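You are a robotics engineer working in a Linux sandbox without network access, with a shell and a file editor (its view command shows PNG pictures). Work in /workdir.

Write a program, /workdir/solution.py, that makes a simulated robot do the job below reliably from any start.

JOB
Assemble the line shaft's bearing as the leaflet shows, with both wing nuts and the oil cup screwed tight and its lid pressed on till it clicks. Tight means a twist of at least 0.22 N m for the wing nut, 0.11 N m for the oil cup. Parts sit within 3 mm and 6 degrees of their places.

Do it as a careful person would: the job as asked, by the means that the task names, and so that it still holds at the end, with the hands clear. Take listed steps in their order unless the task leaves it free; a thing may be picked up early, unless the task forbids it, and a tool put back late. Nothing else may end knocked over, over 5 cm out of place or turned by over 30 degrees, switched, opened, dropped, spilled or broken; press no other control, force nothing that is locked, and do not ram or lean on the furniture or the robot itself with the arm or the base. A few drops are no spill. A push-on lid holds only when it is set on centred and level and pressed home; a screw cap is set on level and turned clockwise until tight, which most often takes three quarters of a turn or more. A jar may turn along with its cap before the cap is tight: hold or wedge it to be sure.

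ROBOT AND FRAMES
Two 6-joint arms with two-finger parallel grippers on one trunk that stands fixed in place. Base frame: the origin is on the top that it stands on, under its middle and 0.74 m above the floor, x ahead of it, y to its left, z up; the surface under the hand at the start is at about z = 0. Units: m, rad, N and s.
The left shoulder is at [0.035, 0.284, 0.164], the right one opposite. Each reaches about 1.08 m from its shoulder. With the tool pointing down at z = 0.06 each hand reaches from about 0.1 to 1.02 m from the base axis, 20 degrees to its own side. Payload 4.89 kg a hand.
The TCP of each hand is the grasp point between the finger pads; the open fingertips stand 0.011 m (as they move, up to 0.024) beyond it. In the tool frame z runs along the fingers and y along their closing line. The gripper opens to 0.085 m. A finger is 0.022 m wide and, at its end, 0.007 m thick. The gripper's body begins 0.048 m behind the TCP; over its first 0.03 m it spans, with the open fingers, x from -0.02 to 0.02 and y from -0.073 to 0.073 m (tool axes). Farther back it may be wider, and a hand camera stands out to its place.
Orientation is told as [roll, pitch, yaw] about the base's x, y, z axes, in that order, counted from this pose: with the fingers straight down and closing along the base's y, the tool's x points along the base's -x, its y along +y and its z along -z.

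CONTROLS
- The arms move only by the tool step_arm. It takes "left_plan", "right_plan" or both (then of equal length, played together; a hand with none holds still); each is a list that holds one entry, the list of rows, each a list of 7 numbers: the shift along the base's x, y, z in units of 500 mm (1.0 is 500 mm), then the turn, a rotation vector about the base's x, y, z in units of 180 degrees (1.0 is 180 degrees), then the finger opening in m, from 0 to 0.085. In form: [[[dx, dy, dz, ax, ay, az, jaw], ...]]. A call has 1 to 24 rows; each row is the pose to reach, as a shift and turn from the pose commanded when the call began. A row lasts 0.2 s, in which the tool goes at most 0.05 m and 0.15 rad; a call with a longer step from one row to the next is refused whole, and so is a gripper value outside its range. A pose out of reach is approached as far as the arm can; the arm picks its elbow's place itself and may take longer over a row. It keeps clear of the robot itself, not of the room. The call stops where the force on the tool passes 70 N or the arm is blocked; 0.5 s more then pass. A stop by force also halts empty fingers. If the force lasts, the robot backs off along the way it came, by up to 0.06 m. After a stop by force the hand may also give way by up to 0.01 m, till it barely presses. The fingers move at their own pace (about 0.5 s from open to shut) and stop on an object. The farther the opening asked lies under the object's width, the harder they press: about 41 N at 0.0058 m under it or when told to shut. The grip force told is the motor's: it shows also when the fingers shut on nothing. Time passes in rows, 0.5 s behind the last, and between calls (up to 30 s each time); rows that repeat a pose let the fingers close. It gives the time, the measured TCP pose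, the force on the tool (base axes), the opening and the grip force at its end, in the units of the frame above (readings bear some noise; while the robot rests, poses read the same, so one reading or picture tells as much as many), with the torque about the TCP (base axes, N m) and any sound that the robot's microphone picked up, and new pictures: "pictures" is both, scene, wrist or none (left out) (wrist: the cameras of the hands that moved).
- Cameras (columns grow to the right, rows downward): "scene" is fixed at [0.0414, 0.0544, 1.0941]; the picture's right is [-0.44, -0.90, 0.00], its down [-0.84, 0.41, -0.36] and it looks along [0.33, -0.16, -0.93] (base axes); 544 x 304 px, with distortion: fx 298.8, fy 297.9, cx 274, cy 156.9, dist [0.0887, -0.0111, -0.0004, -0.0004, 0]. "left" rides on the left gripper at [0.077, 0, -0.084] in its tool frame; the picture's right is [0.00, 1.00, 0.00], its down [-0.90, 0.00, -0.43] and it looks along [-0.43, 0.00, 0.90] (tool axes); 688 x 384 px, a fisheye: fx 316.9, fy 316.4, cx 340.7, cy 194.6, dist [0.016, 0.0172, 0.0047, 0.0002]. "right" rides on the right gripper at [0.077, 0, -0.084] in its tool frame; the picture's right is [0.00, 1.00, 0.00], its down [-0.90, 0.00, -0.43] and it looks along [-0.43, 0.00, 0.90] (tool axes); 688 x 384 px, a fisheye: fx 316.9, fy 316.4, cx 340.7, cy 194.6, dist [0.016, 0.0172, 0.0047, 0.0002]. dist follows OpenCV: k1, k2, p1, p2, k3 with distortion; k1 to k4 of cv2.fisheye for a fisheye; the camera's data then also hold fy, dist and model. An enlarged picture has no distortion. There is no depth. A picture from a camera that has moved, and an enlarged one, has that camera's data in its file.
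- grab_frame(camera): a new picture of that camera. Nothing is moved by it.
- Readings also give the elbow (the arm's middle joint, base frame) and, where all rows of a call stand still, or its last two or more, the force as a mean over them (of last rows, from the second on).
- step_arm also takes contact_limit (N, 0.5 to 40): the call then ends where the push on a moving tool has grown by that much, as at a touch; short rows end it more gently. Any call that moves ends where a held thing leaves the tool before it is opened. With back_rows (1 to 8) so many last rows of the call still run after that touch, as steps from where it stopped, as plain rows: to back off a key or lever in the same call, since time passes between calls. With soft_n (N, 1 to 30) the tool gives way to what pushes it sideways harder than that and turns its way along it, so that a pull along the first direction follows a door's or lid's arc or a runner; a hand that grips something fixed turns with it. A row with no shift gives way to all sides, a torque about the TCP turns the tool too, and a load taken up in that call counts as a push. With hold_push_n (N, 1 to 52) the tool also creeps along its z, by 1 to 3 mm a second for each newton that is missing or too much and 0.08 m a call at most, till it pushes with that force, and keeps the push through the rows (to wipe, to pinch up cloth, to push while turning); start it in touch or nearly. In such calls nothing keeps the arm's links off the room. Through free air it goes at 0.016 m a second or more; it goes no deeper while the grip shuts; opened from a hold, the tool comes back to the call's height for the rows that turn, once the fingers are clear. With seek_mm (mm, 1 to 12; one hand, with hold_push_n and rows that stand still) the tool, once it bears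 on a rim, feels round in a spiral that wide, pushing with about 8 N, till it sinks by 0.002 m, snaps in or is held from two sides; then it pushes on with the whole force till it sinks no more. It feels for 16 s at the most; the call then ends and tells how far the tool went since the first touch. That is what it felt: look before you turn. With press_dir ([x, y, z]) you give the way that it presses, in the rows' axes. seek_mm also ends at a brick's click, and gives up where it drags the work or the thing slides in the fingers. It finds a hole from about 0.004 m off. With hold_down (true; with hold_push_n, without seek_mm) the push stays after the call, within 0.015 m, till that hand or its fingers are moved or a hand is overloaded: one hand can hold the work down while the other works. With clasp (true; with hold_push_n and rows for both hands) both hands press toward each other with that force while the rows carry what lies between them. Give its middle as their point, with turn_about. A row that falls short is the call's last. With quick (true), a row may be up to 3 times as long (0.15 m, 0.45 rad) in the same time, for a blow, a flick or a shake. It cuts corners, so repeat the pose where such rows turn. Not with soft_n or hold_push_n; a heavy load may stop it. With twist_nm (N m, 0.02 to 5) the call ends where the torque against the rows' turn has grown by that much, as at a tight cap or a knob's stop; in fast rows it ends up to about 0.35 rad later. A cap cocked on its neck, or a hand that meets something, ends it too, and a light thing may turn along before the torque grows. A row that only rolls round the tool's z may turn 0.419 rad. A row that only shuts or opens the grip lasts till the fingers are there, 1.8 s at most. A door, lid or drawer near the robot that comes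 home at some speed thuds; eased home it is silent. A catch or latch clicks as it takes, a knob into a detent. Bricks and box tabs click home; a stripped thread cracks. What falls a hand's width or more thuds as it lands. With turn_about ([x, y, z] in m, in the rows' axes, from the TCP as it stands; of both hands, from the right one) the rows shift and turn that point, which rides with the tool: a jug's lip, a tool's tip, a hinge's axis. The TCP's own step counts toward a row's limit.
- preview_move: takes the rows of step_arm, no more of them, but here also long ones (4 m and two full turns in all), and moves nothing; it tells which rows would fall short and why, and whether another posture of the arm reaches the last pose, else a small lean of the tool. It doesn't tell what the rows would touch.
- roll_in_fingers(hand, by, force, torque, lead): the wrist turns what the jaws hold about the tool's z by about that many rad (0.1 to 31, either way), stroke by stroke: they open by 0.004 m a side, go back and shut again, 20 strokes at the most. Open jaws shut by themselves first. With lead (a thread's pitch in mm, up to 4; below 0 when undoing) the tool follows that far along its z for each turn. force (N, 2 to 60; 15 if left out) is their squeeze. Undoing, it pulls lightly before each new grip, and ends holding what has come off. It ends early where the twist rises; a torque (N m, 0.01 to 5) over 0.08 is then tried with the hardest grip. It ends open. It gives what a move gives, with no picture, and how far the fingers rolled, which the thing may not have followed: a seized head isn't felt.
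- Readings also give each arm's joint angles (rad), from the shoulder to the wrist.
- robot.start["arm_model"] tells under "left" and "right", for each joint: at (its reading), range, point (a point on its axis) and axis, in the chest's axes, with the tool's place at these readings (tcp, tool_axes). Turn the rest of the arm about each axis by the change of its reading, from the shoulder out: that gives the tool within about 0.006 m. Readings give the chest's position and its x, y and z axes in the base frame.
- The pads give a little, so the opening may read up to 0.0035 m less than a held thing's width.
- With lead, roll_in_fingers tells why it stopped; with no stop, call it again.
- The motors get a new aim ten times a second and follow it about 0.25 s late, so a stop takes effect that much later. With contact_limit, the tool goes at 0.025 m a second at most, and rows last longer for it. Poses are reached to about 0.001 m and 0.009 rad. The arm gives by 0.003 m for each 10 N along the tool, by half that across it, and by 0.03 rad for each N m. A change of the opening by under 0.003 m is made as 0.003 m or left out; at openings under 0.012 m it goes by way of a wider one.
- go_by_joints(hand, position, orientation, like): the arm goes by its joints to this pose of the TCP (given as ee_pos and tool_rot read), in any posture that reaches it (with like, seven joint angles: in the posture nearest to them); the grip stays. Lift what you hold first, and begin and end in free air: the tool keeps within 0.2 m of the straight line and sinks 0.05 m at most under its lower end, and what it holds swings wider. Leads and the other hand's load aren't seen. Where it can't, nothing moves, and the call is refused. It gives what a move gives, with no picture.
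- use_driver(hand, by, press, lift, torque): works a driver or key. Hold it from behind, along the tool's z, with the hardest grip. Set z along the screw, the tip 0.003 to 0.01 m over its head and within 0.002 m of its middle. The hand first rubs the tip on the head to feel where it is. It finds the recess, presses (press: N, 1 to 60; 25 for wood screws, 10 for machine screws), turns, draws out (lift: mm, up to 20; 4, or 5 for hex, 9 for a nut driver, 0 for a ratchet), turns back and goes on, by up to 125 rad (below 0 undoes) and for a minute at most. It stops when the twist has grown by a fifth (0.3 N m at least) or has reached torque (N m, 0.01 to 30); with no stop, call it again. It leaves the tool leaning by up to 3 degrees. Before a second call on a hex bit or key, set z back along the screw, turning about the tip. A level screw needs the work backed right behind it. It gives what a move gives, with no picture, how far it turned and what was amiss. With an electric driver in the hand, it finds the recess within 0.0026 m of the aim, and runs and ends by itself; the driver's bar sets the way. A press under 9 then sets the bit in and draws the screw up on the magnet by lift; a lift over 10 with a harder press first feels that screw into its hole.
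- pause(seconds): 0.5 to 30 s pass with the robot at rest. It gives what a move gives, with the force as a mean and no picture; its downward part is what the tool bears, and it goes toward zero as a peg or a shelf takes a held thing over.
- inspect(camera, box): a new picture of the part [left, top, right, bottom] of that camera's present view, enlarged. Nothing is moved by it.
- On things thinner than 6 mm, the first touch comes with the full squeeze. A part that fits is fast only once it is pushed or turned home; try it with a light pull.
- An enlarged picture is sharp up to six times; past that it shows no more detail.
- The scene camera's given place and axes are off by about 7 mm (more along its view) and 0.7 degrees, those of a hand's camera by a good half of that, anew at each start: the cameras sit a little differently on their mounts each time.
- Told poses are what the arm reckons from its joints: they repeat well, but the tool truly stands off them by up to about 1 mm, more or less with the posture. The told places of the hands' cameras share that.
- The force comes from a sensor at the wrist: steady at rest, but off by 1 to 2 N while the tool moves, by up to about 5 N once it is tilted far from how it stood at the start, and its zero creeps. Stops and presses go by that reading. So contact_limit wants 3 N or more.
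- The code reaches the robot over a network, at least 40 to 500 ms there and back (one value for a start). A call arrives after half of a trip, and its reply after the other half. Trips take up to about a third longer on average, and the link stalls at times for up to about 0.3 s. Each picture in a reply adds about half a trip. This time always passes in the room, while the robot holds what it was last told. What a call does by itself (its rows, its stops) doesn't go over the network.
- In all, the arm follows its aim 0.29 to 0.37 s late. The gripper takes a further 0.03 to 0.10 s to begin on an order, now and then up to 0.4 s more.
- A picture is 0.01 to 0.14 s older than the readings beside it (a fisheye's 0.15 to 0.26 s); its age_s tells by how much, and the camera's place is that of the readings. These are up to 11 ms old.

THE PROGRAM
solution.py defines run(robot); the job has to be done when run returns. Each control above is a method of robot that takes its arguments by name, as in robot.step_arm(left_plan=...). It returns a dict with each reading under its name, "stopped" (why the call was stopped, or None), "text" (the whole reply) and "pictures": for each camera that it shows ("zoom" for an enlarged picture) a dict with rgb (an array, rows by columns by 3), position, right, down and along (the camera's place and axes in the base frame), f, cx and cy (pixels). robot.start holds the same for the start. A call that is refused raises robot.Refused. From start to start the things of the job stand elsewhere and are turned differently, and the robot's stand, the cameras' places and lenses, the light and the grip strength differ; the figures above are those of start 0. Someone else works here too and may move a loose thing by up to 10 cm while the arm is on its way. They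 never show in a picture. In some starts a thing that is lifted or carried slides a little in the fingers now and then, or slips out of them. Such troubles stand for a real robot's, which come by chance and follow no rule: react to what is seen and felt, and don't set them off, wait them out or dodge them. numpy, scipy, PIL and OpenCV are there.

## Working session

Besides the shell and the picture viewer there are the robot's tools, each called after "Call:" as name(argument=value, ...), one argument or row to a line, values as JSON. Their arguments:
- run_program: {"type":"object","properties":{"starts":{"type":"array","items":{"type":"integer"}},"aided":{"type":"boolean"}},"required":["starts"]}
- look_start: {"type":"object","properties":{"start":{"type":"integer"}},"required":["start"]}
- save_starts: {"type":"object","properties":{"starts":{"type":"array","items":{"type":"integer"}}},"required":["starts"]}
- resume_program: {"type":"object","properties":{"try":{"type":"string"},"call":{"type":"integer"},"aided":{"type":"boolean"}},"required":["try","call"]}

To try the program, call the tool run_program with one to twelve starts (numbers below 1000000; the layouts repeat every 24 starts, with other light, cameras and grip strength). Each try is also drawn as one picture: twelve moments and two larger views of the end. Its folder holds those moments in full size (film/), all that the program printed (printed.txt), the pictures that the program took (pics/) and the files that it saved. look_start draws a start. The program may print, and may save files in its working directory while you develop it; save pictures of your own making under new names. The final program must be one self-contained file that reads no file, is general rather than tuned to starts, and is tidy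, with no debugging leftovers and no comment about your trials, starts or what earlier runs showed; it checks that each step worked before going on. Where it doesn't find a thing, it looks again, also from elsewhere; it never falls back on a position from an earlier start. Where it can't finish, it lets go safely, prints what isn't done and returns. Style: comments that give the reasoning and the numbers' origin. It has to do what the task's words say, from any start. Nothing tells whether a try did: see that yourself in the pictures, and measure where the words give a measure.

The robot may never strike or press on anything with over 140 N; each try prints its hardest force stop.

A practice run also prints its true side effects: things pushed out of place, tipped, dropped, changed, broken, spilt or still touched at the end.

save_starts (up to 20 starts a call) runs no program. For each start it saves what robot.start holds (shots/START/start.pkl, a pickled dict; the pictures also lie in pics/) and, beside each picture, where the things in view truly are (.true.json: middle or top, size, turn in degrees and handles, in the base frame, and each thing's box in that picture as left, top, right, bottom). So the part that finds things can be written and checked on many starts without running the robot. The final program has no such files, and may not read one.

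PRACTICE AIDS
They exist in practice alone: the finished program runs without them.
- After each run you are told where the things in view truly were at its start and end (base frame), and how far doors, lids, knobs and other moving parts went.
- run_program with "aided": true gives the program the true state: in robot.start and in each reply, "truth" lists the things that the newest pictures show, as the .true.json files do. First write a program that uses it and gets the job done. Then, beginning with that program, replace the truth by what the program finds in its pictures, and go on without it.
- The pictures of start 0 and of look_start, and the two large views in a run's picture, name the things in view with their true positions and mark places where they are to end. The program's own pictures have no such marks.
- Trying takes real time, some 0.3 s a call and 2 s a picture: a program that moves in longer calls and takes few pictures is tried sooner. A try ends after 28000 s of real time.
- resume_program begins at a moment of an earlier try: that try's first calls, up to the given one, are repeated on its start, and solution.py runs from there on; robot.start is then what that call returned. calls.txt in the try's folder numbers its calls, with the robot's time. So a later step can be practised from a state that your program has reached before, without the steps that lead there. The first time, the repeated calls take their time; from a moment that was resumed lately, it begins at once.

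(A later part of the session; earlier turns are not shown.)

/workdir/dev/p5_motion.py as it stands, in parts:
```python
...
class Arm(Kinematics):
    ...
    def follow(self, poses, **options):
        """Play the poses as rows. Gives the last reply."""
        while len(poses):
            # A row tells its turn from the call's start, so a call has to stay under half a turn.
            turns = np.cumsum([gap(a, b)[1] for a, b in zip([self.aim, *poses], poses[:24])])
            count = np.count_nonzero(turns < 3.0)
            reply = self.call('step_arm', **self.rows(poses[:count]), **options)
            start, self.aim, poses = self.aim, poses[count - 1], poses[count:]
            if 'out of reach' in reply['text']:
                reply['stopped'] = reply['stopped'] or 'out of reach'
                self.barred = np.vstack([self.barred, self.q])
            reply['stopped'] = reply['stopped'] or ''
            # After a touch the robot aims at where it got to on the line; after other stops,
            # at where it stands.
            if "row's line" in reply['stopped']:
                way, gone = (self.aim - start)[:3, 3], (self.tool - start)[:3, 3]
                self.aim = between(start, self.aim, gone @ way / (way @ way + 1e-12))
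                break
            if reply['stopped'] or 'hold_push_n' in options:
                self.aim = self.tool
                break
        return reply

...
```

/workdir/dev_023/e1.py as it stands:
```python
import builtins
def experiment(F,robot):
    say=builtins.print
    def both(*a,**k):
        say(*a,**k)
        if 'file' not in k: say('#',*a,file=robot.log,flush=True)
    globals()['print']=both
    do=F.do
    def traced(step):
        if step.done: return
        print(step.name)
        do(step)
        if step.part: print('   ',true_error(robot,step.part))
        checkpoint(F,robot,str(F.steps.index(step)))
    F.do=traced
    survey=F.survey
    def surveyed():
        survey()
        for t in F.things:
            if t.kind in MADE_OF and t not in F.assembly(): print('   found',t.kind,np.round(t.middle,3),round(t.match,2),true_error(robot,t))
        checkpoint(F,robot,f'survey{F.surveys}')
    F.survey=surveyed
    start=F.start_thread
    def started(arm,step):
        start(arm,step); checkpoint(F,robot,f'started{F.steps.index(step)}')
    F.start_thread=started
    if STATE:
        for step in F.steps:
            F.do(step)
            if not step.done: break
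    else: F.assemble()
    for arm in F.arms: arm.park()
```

```bash
cd /workdir; for r in 035_start128 035_start130; do echo == $r; grep -n 'tighten' runs/$r/log.txt | while IFS=: read n rest; do sed -n "$((n-9)),$((n+2))p" runs/$r/log.txt | sed 's/step_arm //; s/; the commanded.*//; s/stopped in row/row/' | cut -c1-200; echo; done; done
```

```text
== 035_start128
561 t1128.9 left_plan=4 | [ 0.3173 -0.0987  0.1201] F[0.1 0.4 0.5] M[-0.05  0.02  0.  ] w0.0248 g0.1
562 t1130.4 left_plan=4 | [ 0.3174 -0.0989  0.1198] F[ 0.2 -0.2  0.6] M[0.03 0.03 0.  ] w0.0248 g0.2
563 t1131.9 left_plan=4 | [ 0.3174 -0.0989  0.1198] F[-0.1  0.2  0.7] M[-0.02 -0.01  0.  ] w0.0248 g0.0
564 t1133.5 left_plan=4 | [ 0.3174 -0.0989  0.1198] F[ 0.3 -0.1  0.5] M[0.03 0.06 0.01] w0.0248 g0.0
565 t1135.6 left_plan=4 | [ 0.3175 -0.0988  0.12  ] F[-0.1  0.3  0.6] M[-0.03  0.    0.  ] w0.0231 g0.0
566 t1137.1 left_plan=4 | [ 0.3175 -0.0988  0.1199] F[0.1 0.3 0.3] M[-0.02  0.04  0.04] w0.0241 g1.0
567 t1138.6 left_plan=4 | [ 0.3175 -0.0988  0.1199] F[-0.2  0.1  0. ] M[-0.01 -0.03  0.13] w0.0244 g2.9
568 t1140.2 left_plan=4 | [ 0.3175 -0.0988  0.1199] F[ 0.3 -0.1 -0.3] M[0.03 0.02 0.23] w0.0251 g4.0
569 t1141.7 left_plan=4 | [ 0.3176 -0.0987  0.1199] F[ 0.3 -0.1  0.4] M[0.1  0.   0.53] w0.0257 g17.0
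#    tighten 0.53
570 t1142.9 left_plan=3 | [ 0.3172 -0.0995  0.1202] F[-0.3  0.1  0.6] M[-0.01 -0.03  0.01] w0.0241 g0.0 ['row 3 (left hand): the held thing left the tool
571 t1143.8 left_plan=1 | [ 0.3168 -0.0992  0.1442] F[0.1 0.3 0. ] M[-0.03  0.02 -0.01] w0.0241 g0.0

570 t1142.9 left_plan=3 | [ 0.3172 -0.0995  0.1202] F[-0.3  0.1  0.6] M[-0.01 -0.03  0.01] w0.0241 g0.0 ['row 3 (left hand): the held thing left the tool
571 t1143.8 left_plan=1 | [ 0.3168 -0.0992  0.1442] F[0.1 0.3 0. ] M[-0.03  0.02 -0.01] w0.0241 g0.0
572 t1145.7 left_plan=5 | [ 0.3003 -0.0988  0.2335] F[ 0.2  0.6 -0.4] M[-0.05 -0.01 -0.01] w0.0851 g0.1
573 t1147.3 pause seconds=1.0 | [ 0.3003 -0.0987  0.2333] F[ 0.3  0.5 -0.3] M[-0.03  0.01  0.  ] w0.0851 g0.1 | [ 0.3302 -0.5005  0.3301] F[0.1 0.5 1.7] M[-0.06  0.03 -0.02] w0.0848 g0.1
574 inspect left
575 t1150.4 left_plan=10 | [ 0.3091 -0.0846  0.233 ] F[ 0.4  0.6 -0.1] M[-0.05  0.03 -0.03] w0.0851 g0.1
576 t1152.0 pause seconds=1.0 | [ 0.309  -0.0847  0.233 ] F[ 0.3  0.7 -0.1] M[-0.07  0.   -0.02] w0.0851 g0.0 | [ 0.3302 -0.5005  0.3301] F[0.3 0.5 1.7] M[-0.07  0.06 -0.02] w0.0848 g0.1
577 inspect left
#    inspect 0.73 0.74 [0.1, -0.2, 21.7] true-est [ 0.7  1.2 -1. ] tilt 0 yaw -137.0
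# first wing nut: tightened with 0.53 N m
# checkpoint 6 at call 577, t 1152, real 1444
#    ==== second wing nut

755 t1510.3 left_plan=4 | [ 0.2029 -0.0631  0.1208] F[0.2 0.4 1.1] M[-0.04  0.02  0.18] w0.0224 g4.5
756 t1511.8 left_plan=4 | [ 0.2029 -0.0631  0.1208] F[-0.4 -0.4  0.6] M[ 0.03 -0.01  0.26] w0.0228 g4.9
757 t1513.4 left_plan=4 | [ 0.2029 -0.0631  0.1208] F[-0.3 -0.1  0.3] M[-0.02  0.    0.28] w0.0231 g5.7
758 t1514.9 left_plan=4 | [ 0.2029 -0.0631  0.1208] F[0.3 0.1 0.5] M[0.   0.05 0.33] w0.0231 g5.7
759 t1516.5 left_plan=4 | [ 0.203  -0.063   0.1208] F[-0.2 -0.6  0.4] M[ 0.12 -0.08  0.33] w0.0231 g6.3
760 t1518.0 left_plan=4 | [ 0.203  -0.063   0.1207] F[ 0.2 -0.6  0.4] M[0.03 0.08 0.35] w0.0238 g7.4
761 t1519.5 left_plan=4 | [ 0.203  -0.063   0.1207] F[0.  0.2 0.8] M[-0.07  0.07  0.41] w0.0238 g7.3
762 t1521.0 left_plan=4 | [ 0.2031 -0.063   0.1207] F[-0.2  0.5  0.6] M[-0.03 -0.03  0.43] w0.0241 g8.2
763 t1522.6 left_plan=4 | [ 0.2031 -0.0629  0.1207] F[-0.1 -0.6  0.2] M[-0.01  0.03  0.48] w0.0241 g8.4
#    tighten 0.46
764 t1523.8 left_plan=3 | [ 0.2031 -0.063   0.1207] F[-0.2  0.   0.5] M[ 0.   -0.04  0.01] w0.0238 g0.0 ['row 3 (left hand): the held thing left the tool
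765 t1524.7 left_plan=1 | [ 0.2031 -0.0629  0.1454] F[ 0.4 -0.1 -0.3] M[ 0.02  0.04 -0.01] w0.0238 g0.2

764 t1523.8 left_plan=3 | [ 0.2031 -0.063   0.1207] F[-0.2  0.   0.5] M[ 0.   -0.04  0.01] w0.0238 g0.0 ['row 3 (left hand): the held thing left the tool
765 t1524.7 left_plan=1 | [ 0.2031 -0.0629  0.1454] F[ 0.4 -0.1 -0.3] M[ 0.02  0.04 -0.01] w0.0238 g0.2
766 t1526.1 left_plan=3 | [ 0.1864 -0.0629  0.2321] F[ 0.7  0.3 -0.2] M[-0.02  0.07  0.03] w0.0848 g0.0
767 t1527.7 pause seconds=1.0 | [ 0.1865 -0.063   0.2318] F[ 0.7  0.1 -0.3] M[0.   0.06 0.03] w0.0848 g0.1 | [ 0.3306 -0.5002  0.33  ] F[-0.4  0.4  2.7] M[-0.05 -0.04  0.01] w0.0848 g0.0
768 inspect left
769 t1530.8 left_plan=10 | [ 0.1949 -0.0486  0.232 ] F[0.4 0.  0.4] M[0.04 0.02 0.01] w0.0848 g0.0
770 t1532.4 pause seconds=1.0 | [ 0.1949 -0.0487  0.2319] F[0.5 0.  0.5] M[0.03 0.02 0.  ] w0.0848 g0.1 | [ 0.3307 -0.5002  0.33  ] F[0.  0.7 2.6] M[-0.09  0.01  0.  ] w0.0848 g0.0
771 inspect left
#    inspect 0.73 0.69 [0.3, -0.0, 24.6] true-est [ 1.1  0.3 -1.1] tilt 0 yaw -141.0
# second wing nut: tightened with 0.46 N m
# checkpoint 7 at call 771, t 1532, real 1932
#    ==== oil cup

883 t1752.9 left_plan=4 | [ 0.2608 -0.081   0.1552] F[-0.3 -0.5  0.3] M[ 0.08 -0.02  0.16] w0.0284 g31.0
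884 t1754.4 left_plan=4 | [ 0.2608 -0.0811  0.1552] F[-0.8 -0.5  0.3] M[ 0.08 -0.11  0.18] w0.0284 g30.9
885 t1756.0 left_plan=4 | [ 0.2608 -0.0811  0.1552] F[-0.2 -0.3  0.3] M[ 0.04 -0.01  0.2 ] w0.0284 g31.0
886 t1757.5 left_plan=4 | [ 0.2607 -0.0811  0.1552] F[-0.4 -0.2  0.2] M[ 0.03 -0.03  0.2 ] w0.0284 g30.9
887 t1759.0 left_plan=4 | [ 0.2607 -0.0811  0.1552] F[-0.4 -0.4  0.4] M[ 0.05 -0.05  0.2 ] w0.0284 g30.6
888 t1760.5 left_plan=4 | [ 0.2607 -0.0811  0.1552] F[-0.4 -0.4  0.4] M[ 0.04 -0.03  0.18] w0.0284 g30.9
889 t1762.1 left_plan=4 | [ 0.2607 -0.0811  0.1552] F[ 0.  -0.4  0.7] M[0.06 0.02 0.21] w0.0284 g30.9
890 t1763.6 left_plan=4 | [ 0.2607 -0.0811  0.1551] F[-0.3 -0.1  0.2] M[ 0.   -0.04  0.22] w0.0284 g30.9
891 t1765.1 left_plan=4 | [ 0.2607 -0.081   0.1551] F[0.  0.  0.3] M[-0.02  0.04  0.52] w0.0287 g31.1
#    tighten 0.5
892 t1766.5 left_plan=2 | [ 0.2607 -0.081   0.1551] F[0. 0. 0.] M[ 0.01 -0.01  0.01] w0.0419 g0.1
893 t1768.4 left_plan=6 | [ 0.2613 -0.0812  0.2057] F[-0.1 -0.2  0. ] M[ 0.04 -0.03  0.01] w0.0419 g0.0

892 t1766.5 left_plan=2 | [ 0.2607 -0.081   0.1551] F[0. 0. 0.] M[ 0.01 -0.01  0.01] w0.0419 g0.1
893 t1768.4 left_plan=6 | [ 0.2613 -0.0812  0.2057] F[-0.1 -0.2  0. ] M[ 0.04 -0.03  0.01] w0.0419 g0.0
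894 t1769.8 left_plan=3 | [ 0.2695 -0.0677  0.2616] F[ 0.1 -0.1  0.5] M[ 0.04 -0.02 -0.02] w0.0851 g0.1
895 t1771.4 pause seconds=1.0 | [ 0.2697 -0.0679  0.2613] F[ 0.2 -0.2  0.7] M[ 0.05 -0.01 -0.03] w0.0851 g0.1 | [ 0.3303 -0.5003  0.33  ] F[-0.8  0.2  2.7] M[-0.01 -0.12  0.  ] w0.0851 g0.0
896 inspect left
897 t1774.5 left_plan=10 | [ 0.2535 -0.067   0.2605] F[ 0.2  0.5 -0.3] M[-0.06 -0.03  0.  ] w0.0851 g0.1
898 t1776.1 pause seconds=1.0 | [ 0.2535 -0.067   0.2604] F[ 0.5  0.3 -0.1] M[-0.04  0.02  0.  ] w0.0851 g0.0 | [ 0.3303 -0.5003  0.33  ] F[-0.4  0.4  2.4] M[-0.03 -0.07  0.  ] w0.0851 g0.1
899 inspect left
#    inspect 0.78 0.85 [0.2, 0.1, 4.6] true-est [ 0.8  1.3 -0.6] tilt 0 yaw -130.0
# oil cup: tightened with 0.50 N m
# checkpoint 8 at call 899, t 1776, real 2308
#    ==== lid

== 035_start130
468 t952.9 left_plan=4 | [ 0.2581 -0.0135  0.1219] F[ 0.3 -1.  -0.8] M[0.15 0.05 0.25] w0.0221 g5.3
469 t954.5 left_plan=4 | [ 0.2581 -0.0135  0.1219] F[ 0.4 -1.3 -1.3] M[0.23 0.02 0.27] w0.0224 g6.2
470 t956.0 left_plan=4 | [ 0.2582 -0.0135  0.1219] F[ 0.4 -1.3 -1.2] M[0.14 0.1  0.32] w0.0224 g6.5
471 t957.6 left_plan=4 | [ 0.2582 -0.0135  0.1219] F[ 0.3 -1.5 -1. ] M[0.25 0.02 0.31] w0.0224 g7.0
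472 t959.2 left_plan=4 | [ 0.2582 -0.0134  0.1219] F[ 0.5 -1.8 -1.4] M[0.31 0.02 0.36] w0.0228 g8.1
473 t960.8 left_plan=4 | [ 0.2582 -0.0134  0.1219] F[ 0.7 -0.9 -0.3] M[0.15 0.12 0.42] w0.0228 g7.9
474 t962.4 left_plan=4 | [ 0.2583 -0.0134  0.1219] F[ 0.3 -2.5 -1.2] M[0.33 0.   0.44] w0.0231 g8.6
475 t964.0 left_plan=4 | [ 0.2583 -0.0134  0.1218] F[-0.2 -2.4 -1.2] M[ 0.3  -0.06  0.44] w0.0231 g9.2
476 t965.6 left_plan=4 | [ 0.2583 -0.0134  0.1218] F[ 0.2 -0.4 -0.5] M[0.03 0.08 0.51] w0.0235 g10.0
#    tighten 0.51
477 t966.9 left_plan=3 | [ 0.2583 -0.0134  0.1218] F[ 0.3 -1.  -0.9] M[0.16 0.04 0.  ] w0.0235 g0.0 ['row 3 (left hand): the held thing left the tool
478 t967.9 left_plan=1 | [ 0.2583 -0.0135  0.1457] F[ 0.4 -1.6 -1.5] M[ 0.25  0.06 -0.04] w0.0235 g0.1

477 t966.9 left_plan=3 | [ 0.2583 -0.0134  0.1218] F[ 0.3 -1.  -0.9] M[0.16 0.04 0.  ] w0.0235 g0.0 ['row 3 (left hand): the held thing left the tool
478 t967.9 left_plan=1 | [ 0.2583 -0.0135  0.1457] F[ 0.4 -1.6 -1.5] M[ 0.25  0.06 -0.04] w0.0235 g0.1
479 t970.0 left_plan=6 | [ 0.2421 -0.0139  0.2328] F[ 0.7 -1.7 -0.8] M[0.22 0.05 0.07] w0.0853 g0.0
480 t971.6 pause seconds=1.0 | [ 0.242  -0.0139  0.2328] F[ 0.9 -1.  -1.1] M[0.12 0.07 0.03] w0.0853 g0.0 | [ 0.3301 -0.5011  0.3299] F[ 0.7 -0.5 -0.8] M[0.06 0.09 0.01] w0.0847 g0.1
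481 inspect left
482 t974.6 left_plan=9 | [ 0.2503 -0.0277  0.2321] F[ 0.1 -1.5 -0.6] M[ 0.18 -0.02  0.04] w0.0853 g0.0
483 t976.1 pause seconds=1.0 | [ 0.2504 -0.0277  0.2321] F[ 0.  -1.7 -0.5] M[ 0.19 -0.04  0.04] w0.0853 g0.2 | [ 0.3301 -0.5011  0.3299] F[ 0.4 -1.  -0.8] M[0.12 0.05 0.01] w0.0847 g0.0
484 inspect left
#    inspect 0.74 0.77 [0.2, -0.2, 18.3] true-est [-0.6 -0.9 -0.4] tilt 0 yaw -126.0
# first wing nut: tightened with 0.51 N m
# checkpoint 6 at call 484, t 976, real 1155
#    ==== second wing nut

655 t1324.6 left_plan=24 twist_nm=0.15 | [0.141  0.0132 0.1223] F[ 0.4 -1.5 -1.1] M[0.22 0.04 0.12] w0.0218 g4.4 ['row 16 (left hand): the torque grew by the amount asked
656 t1326.2 left_plan=4 | [0.1411 0.0132 0.1223] F[ 0.5 -0.9 -0.7] M[0.16 0.08 0.23] w0.0221 g5.2
657 t1327.8 left_plan=4 | [0.1411 0.0132 0.1223] F[ 0.3 -1.3 -1. ] M[0.15 0.11 0.27] w0.0224 g5.6
658 t1329.4 left_plan=4 | [0.1411 0.0132 0.1223] F[ 0.1 -1.9 -1.3] M[0.27 0.01 0.29] w0.0224 g6.0
659 t1331.0 left_plan=4 | [0.1411 0.0132 0.1223] F[-0.2 -2.1 -1.1] M[ 0.35 -0.03  0.32] w0.0228 g6.6
660 t1332.6 left_plan=4 | [0.1412 0.0133 0.1223] F[ 0.5 -1.3 -1.2] M[0.17 0.13 0.34] w0.0228 g7.6
661 t1334.1 left_plan=4 | [0.1412 0.0133 0.1223] F[ 0.9 -1.2 -1.1] M[0.16 0.2  0.37] w0.0231 g7.8
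662 t1335.8 left_plan=4 | [0.1412 0.0133 0.1223] F[ 0.4 -1.7 -1.1] M[0.29 0.01 0.4 ] w0.0231 g8.2
663 t1337.4 left_plan=4 | [0.1412 0.0133 0.1223] F[ 0.1 -1.5 -1.1] M[0.24 0.   0.45] w0.0235 g8.6
#    tighten 0.45
664 t1339.0 left_plan=3 | [0.1412 0.0133 0.1222] F[ 0.8 -1.9 -1.1] M[0.26 0.12 0.03] w0.0241 g0.1 ['row 3 (left hand): the held thing left the tool
665 t1339.9 left_plan=1 | [0.1412 0.0132 0.1462] F[ 0.4 -1.3 -1.5] M[0.2  0.06 0.  ] w0.0241 g0.1

664 t1339.0 left_plan=3 | [0.1412 0.0133 0.1222] F[ 0.8 -1.9 -1.1] M[0.26 0.12 0.03] w0.0241 g0.1 ['row 3 (left hand): the held thing left the tool
665 t1339.9 left_plan=1 | [0.1412 0.0132 0.1462] F[ 0.4 -1.3 -1.5] M[0.2  0.06 0.  ] w0.0241 g0.1
666 t1342.6 left_plan=9 | [0.1283 0.0212 0.2332] F[ 1.  -0.9 -2.1] M[0.08 0.04 0.02] w0.0853 g0.0
667 t1344.2 pause seconds=1.0 | [0.1284 0.0211 0.2333] F[ 0.7 -1.2 -2.3] M[0.11 0.   0.03] w0.0853 g0.0 | [ 0.3303 -0.5001  0.3296] F[ 0.5 -0.5 -0.4] M[0.04 0.06 0.03] w0.0847 g0.0
668 inspect left
669 t1347.4 left_plan=11 | [0.1421 0.0288 0.2331] F[ 0.5 -1.  -2.6] M[ 0.04  0.1  -0.04] w0.0853 g0.0
670 t1349.0 pause seconds=1.0 | [0.1423 0.0287 0.2331] F[ 0.7 -1.1 -2.1] M[ 0.07  0.13 -0.05] w0.0853 g0.0 | [ 0.3303 -0.5002  0.3296] F[ 0.5 -0.6 -0.2] M[0.07 0.06 0.03] w0.0847 g0.1
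671 inspect left
#    inspect 0.77 0.77 [0.4, -0.2, 13.2] true-est [-0.5 -0.6 -0.6] tilt 0 yaw 44.0
# second wing nut: tightened with 0.45 N m
# checkpoint 7 at call 671, t 1349, real 1568
#    ==== oil cup

776 t1550.8 pause seconds=0.5 | [0.2    0.0004 0.156 ] F[ 1.3 -1.9 -1.2] M[ 0.28  0.18 -0.02] w0.0422 g0.2 | [ 0.3305 -0.5001  0.33  ] F[ 0.6 -0.2 -0.1] M[0.03 0.09 0.01] w0.0853 g0.0
777 t1552.2 left_plan=2 | [0.2001 0.0003 0.1562] F[ 1.1 -2.4 -0.5] M[ 0.31  0.06 -0.01] w0.0296 g34.9
778 t1561.0 left_plan=24 twist_nm=0.08 | [0.2    0.0004 0.1558] F[ 0.8 -1.4 -0.7] M[0.22 0.1  0.03] w0.0296 g34.9
779 t1564.3 left_plan=16 twist_nm=0.08 | [0.2001 0.0005 0.1556] F[ 0.7 -1.9 -0.7] M[ 0.26  0.08 -0.01] w0.0292 g35.4 ['row 14 (left hand): the torque grew by the amount asked
780 t1565.9 left_plan=4 | [0.2001 0.0005 0.1556] F[ 0.7 -2.  -1. ] M[0.27 0.12 0.16] w0.0292 g34.6
781 t1567.5 left_plan=4 | [0.2001 0.0005 0.1556] F[ 1.1 -2.6 -0.6] M[0.35 0.17 0.18] w0.0292 g35.0
782 t1569.1 left_plan=4 | [0.2001 0.0005 0.1556] F[ 0.8 -2.2 -0.9] M[0.29 0.12 0.17] w0.0292 g34.8
783 t1570.7 left_plan=4 | [0.2001 0.0005 0.1556] F[ 0.4 -2.2 -1. ] M[0.3  0.06 0.19] w0.0292 g34.3
784 t1572.2 left_plan=4 | [0.2001 0.0005 0.1556] F[ 0.5 -2.3 -0.7] M[0.3  0.08 0.21] w0.0292 g35.0
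#    tighten 0.23
785 t1573.6 left_plan=2 | [0.2001 0.0005 0.1556] F[ 0.4 -1.9 -0.9] M[0.27 0.06 0.01] w0.0425 g0.1
786 t1575.6 left_plan=6 | [0.2001 0.0004 0.2061] F[ 1.  -2.  -1.6] M[ 0.28  0.16 -0.01] w0.0425 g0.0

785 t1573.6 left_plan=2 | [0.2001 0.0005 0.1556] F[ 0.4 -1.9 -0.9] M[0.27 0.06 0.01] w0.0425 g0.1
786 t1575.6 left_plan=6 | [0.2001 0.0004 0.2061] F[ 1.  -2.  -1.6] M[ 0.28  0.16 -0.01] w0.0425 g0.0
787 t1577.1 left_plan=3 | [0.1998 0.0167 0.2607] F[ 0.8 -1.3 -2.2] M[ 0.13  0.16 -0.05] w0.0847 g0.1
788 t1578.7 pause seconds=1.0 | [0.1999 0.0164 0.2609] F[ 1.3 -1.3 -1.8] M[ 0.12  0.19 -0.05] w0.0847 g0.1 | [ 0.3305 -0.5     0.33  ] F[ 0.6  0.  -0.2] M[-0.01  0.08  0.01] w0.0853 g0.1
789 inspect left
790 t1581.7 left_plan=10 | [0.2143 0.0084 0.2603] F[ 0.8 -1.8 -1.6] M[ 0.24  0.21 -0.09] w0.0847 g0.1
791 t1583.3 pause seconds=1.0 | [0.2141 0.0084 0.2604] F[ 0.4 -2.3 -1.5] M[ 0.3   0.16 -0.1 ] w0.0847 g0.1 | [ 0.3305 -0.5001  0.3299] F[ 0.3 -0.1 -0.2] M[0.   0.04 0.01] w0.0853 g0.1
792 inspect left
#    inspect 0.81 0.87 [0.2, -0.1, 5.3] true-est [-0.3 -1.4  0. ] tilt 0 yaw -77.0
# oil cup: tightened with 0.23 N m
# checkpoint 8 at call 792, t 1583, real 1921
#    ==== lid
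```

```bash
cd /workdir; ls; wc -l dev/p[1-9]_*.py
```

```text
__pycache__
dev
dev_023
dev_bak_025
dev_bak_026
dev_bak_031
dev_bak_032
dev_bak_033
lib0.py
mk.sh
pics
runs
shots
solution.py
start0
tmp
   355 dev/p1_geometry.py
    63 dev/p2_models.py
   166 dev/p3_arm.py
   187 dev/p4_view.py
   382 dev/p5_motion.py
   294 dev/p6_find.py
   230 dev/p7_grasp.py
   869 dev/p8_job.py
     9 dev/p9_run.py
  2555 total
```

```bash
cd /workdir; grep -n "def \|^class " dev/p8_job.py; cat tmp/e_tight.py; cat mk.sh; cat dev/e1.py
```

```text
5:class Step:
9:    def __init__(self, name, kind, on, place, hover, attitude=np.eye(3), short=0):
16:    def target(self):
19:    def above(self, height):
22:    def misfit(self, part):
31:    def begun(self, part):
36:    def home(self, part):
42:def leaflet_steps():
80:class Lookout:
83:    def __init__(self, robot):
91:    def others(self, thing):
94:    def assembly(self):
97:    def loose(self, kind):
100:    def doubt(self, place):
103:    def nearest_arm(self, thing):
106:    def ride_along(self):
114:    def confirm(self, kind, T, view, reach, others):
120:    def aim_camera(self, arm, eye, at, yaw, half):
126:    def overview(self, arm, stations):
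138:    def place_standing(self, kind, views, around, span):
158:    def measure_pedestal(self, views):
172:    def find_parts(self, kind, wide, near):
178:        def search_table(views):
185:        def merit(count):
204:    def survey(self, kind):
232:    def glance(self, arm):
243:    def two_looks(self, arm, point, half, slants):
251:    def examine(self, part):
279:    def gauge(self, arm, views, mate=None):
296:    def inspect(self, arm, step):
324:class Handler(Lookout):
327:    def __init__(self, robot):
332:    def wound_up(self, arm, tool, axis, things):
346:    def placing(self, arm, step, part, grip, width):
366:    def plan(self, step, part):
382:    def direct_plans(self, arm, step, part, later):
391:    def plan_passes(self, arm, step, part, later):
402:        def crowding(spread):
422:    def take(self, pick, part, tool):
442:    def pick_up(self, pick, part, views):
457:    def lift(self, arm):
470:    def hand_over(self, giver, taker, where):
489:    def free_spots(self, arm, part):
499:    def put_down(self, arm, tip=0.0):
520:    def fetch(self, step, part, views):
545:class Fitter(Handler):
548:    def watch(self, arm, point, half):
553:        def cost(tools):
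561:    def line_up(self, arm, step):
594:    def lower(self, arm, step):
599:        def above():
608:    def set_in(self, arm, step):
617:    def stroke(self, arm, axis, by, twist, step):
622:    def start_thread(self, arm, step):
639:    def tighten(self, arm, axis, zero, goal):
650:    def over_screw(self, arm, step, reach):
662:    def swing_back(self, arm, T, lead=0.0):
669:    def screw_nut(self, arm, step):
701:    def screw_cup(self, arm, step):
729:    def press_lid(self, arm, step):
747:    def clicked(self):
750:    def fallen(self, part):
754:    def bother(self, step, part):
760:    def put_on(self, step, afresh):
787:    def handiest(self, step):
793:    def mount(self, step):
811:    def approve(self, arm, step):
820:    def recheck(self, arm):
826:    def empty_hands(self):
833:    def undone(self):
836:    def rise(self):
842:    def assemble(self):
859:    def stand_clear(self):
def experiment(F,robot):
    for step in F.steps[6:8]:
        arm=F.handiest(step); F.inspect(arm,step); nut=step.part
        print(step.name,'before:',true_error(robot,nut))
        arm.jaw=FORK; lift=shift(0.024*Z)
        axis,start=F.over_screw(arm,step,0.006)
        wings=np.arctan2(start[1,0],start[0,0])-np.arctan2(nut.T[1,0],nut.T[0,0])
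        lead=max(0.0,(wings+0.3)%np.pi-0.3)
        F.swing_back(arm,lift@start,lead); arm.feel_to(screwed(start,axis,lead),0.004,5)
        arm.pause(0.5); zero=arm.torque[2]; out=[]
        arm.line(screwed(arm.aim,axis,0.3))
        for k in range(90):
            arm.follow([screwed(arm.aim,axis,0.012)]*4); out.append(round(float(arm.torque[2]-zero),2))
            if out[-1]>0.25: break
        print('twist per 0.012 rad:',out[-12:])
        arm.line(screwed(arm.aim,axis,-0.3)); arm.line(lift@arm.aim); arm.withdraw()
        F.inspect(arm,step); print(step.name,'after:',true_error(robot,nut))
#!/bin/bash
# mk.sh experiment.py [checkpoint.pkl]
cd /workdir
cat dev/p[1-8]_*.py dev/h.py $1 > solution.py
if [ -n "$2" ]; then python - <<PY >> solution.py
import base64,zlib,pickle,sys
b=open('$2','rb').read(); print('STATE=%r'%base64.b64encode(zlib.compress(b)).decode()); print('resume at call',pickle.loads(b)['n'],file=sys.stderr)
PY
else echo "STATE=None" >> solution.py; fi
python -m py_compile solution.py
import builtins
QUIET=True
def trace(F,robot):
    say=builtins.print
    def both(*a,**k):
        if k.get('loud',True) and not (QUIET and 'file' not in k and ': ' in str(a[0])): say(*a,**{x:y for x,y in k.items() if x!='loud'})
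        if 'file' not in k: say('#',*a,file=robot.log,flush=True)
    globals()['print']=both
    def note(*a): both('  ',*a,loud=False)
    F.note=note
    def wrap(name,after):
        f=getattr(F,name)
        def g(*a,**k):
            t0=time.process_time()
            try: r=f(*a,**k)
            except Trouble:
                with contextlib.suppress(Exception): after('TROUBLE',*a,**k)
                raise
            after(r,*a,**k); return r
        setattr(F,name,g)
    R=lambda x,n=2: round(float(x),n)
    mis=lambda s,p: [R(v*1000,1) for v in s.misfit(p)]
    wrap('examine',lambda r,p: note('examine',p.kind,R(p.match),np.round(p.middle,4),R(np.degrees(angle(p.T[:3,2],Z)),0),true_error(robot,p)))
    wrap('confirm',lambda r,kind,*a: r<0.6 and note('confirm',kind,R(r)))
    wrap('plan',lambda r,*a: note('plan',r and (r[0].arm.name,R(r[0].cost),R(r[0].width,3),r[0].spare,r[1] and (R(r[1].width,3),np.round(r[2][:3,3],2)))))
    wrap('gauge',lambda r,arm,views,mate=None: note('gauge',R(arm.held.match),mate and R(mate.match),mate and mis(next(s for s in F.steps if not s.done),arm.held)))
    wrap('lower',lambda r,arm,step: note('lower',R(r*1000,1),mis(step,arm.held)))
    wrap('inspect',lambda r,arm,step: note('inspect',R(step.part.match),R(step.on.part.match),mis(step,step.part),true_error(robot,step.part)))
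    wrap('tighten',lambda r,*a: note('tighten',R(r)))
    wrap('start_thread',lambda r,arm,step: checkpoint(F,robot,f'started{F.steps.index(step)}'))
    def surveyed(r,kind):
        for t in F.things:
            if t not in F.assembly() and t.kind in MADE_OF and (F.surveys==1 or t.kind==next(s for s in F.steps if not s.done).kind): note('found',t.kind,np.round(t.middle,3),R(t.merit),true_error(robot,t))
        checkpoint(F,robot,f'survey{F.surveys}')
    wrap('survey',surveyed)
    mount=F.mount; last=[None]
    def traced(step):
        if step is not last[0]: note('====',step.name); last[0]=step
        mount(step); checkpoint(F,robot,str(F.steps.index(step)))
    F.mount=traced
def entire(F,robot):
    if not STATE: F.rise()
    F.assemble()
    F.stand_clear()
    print('UNDONE',[s.name for s in F.steps if not s.done])
def experiment(F,robot):
    trace(F,robot); entire(F,robot)
```

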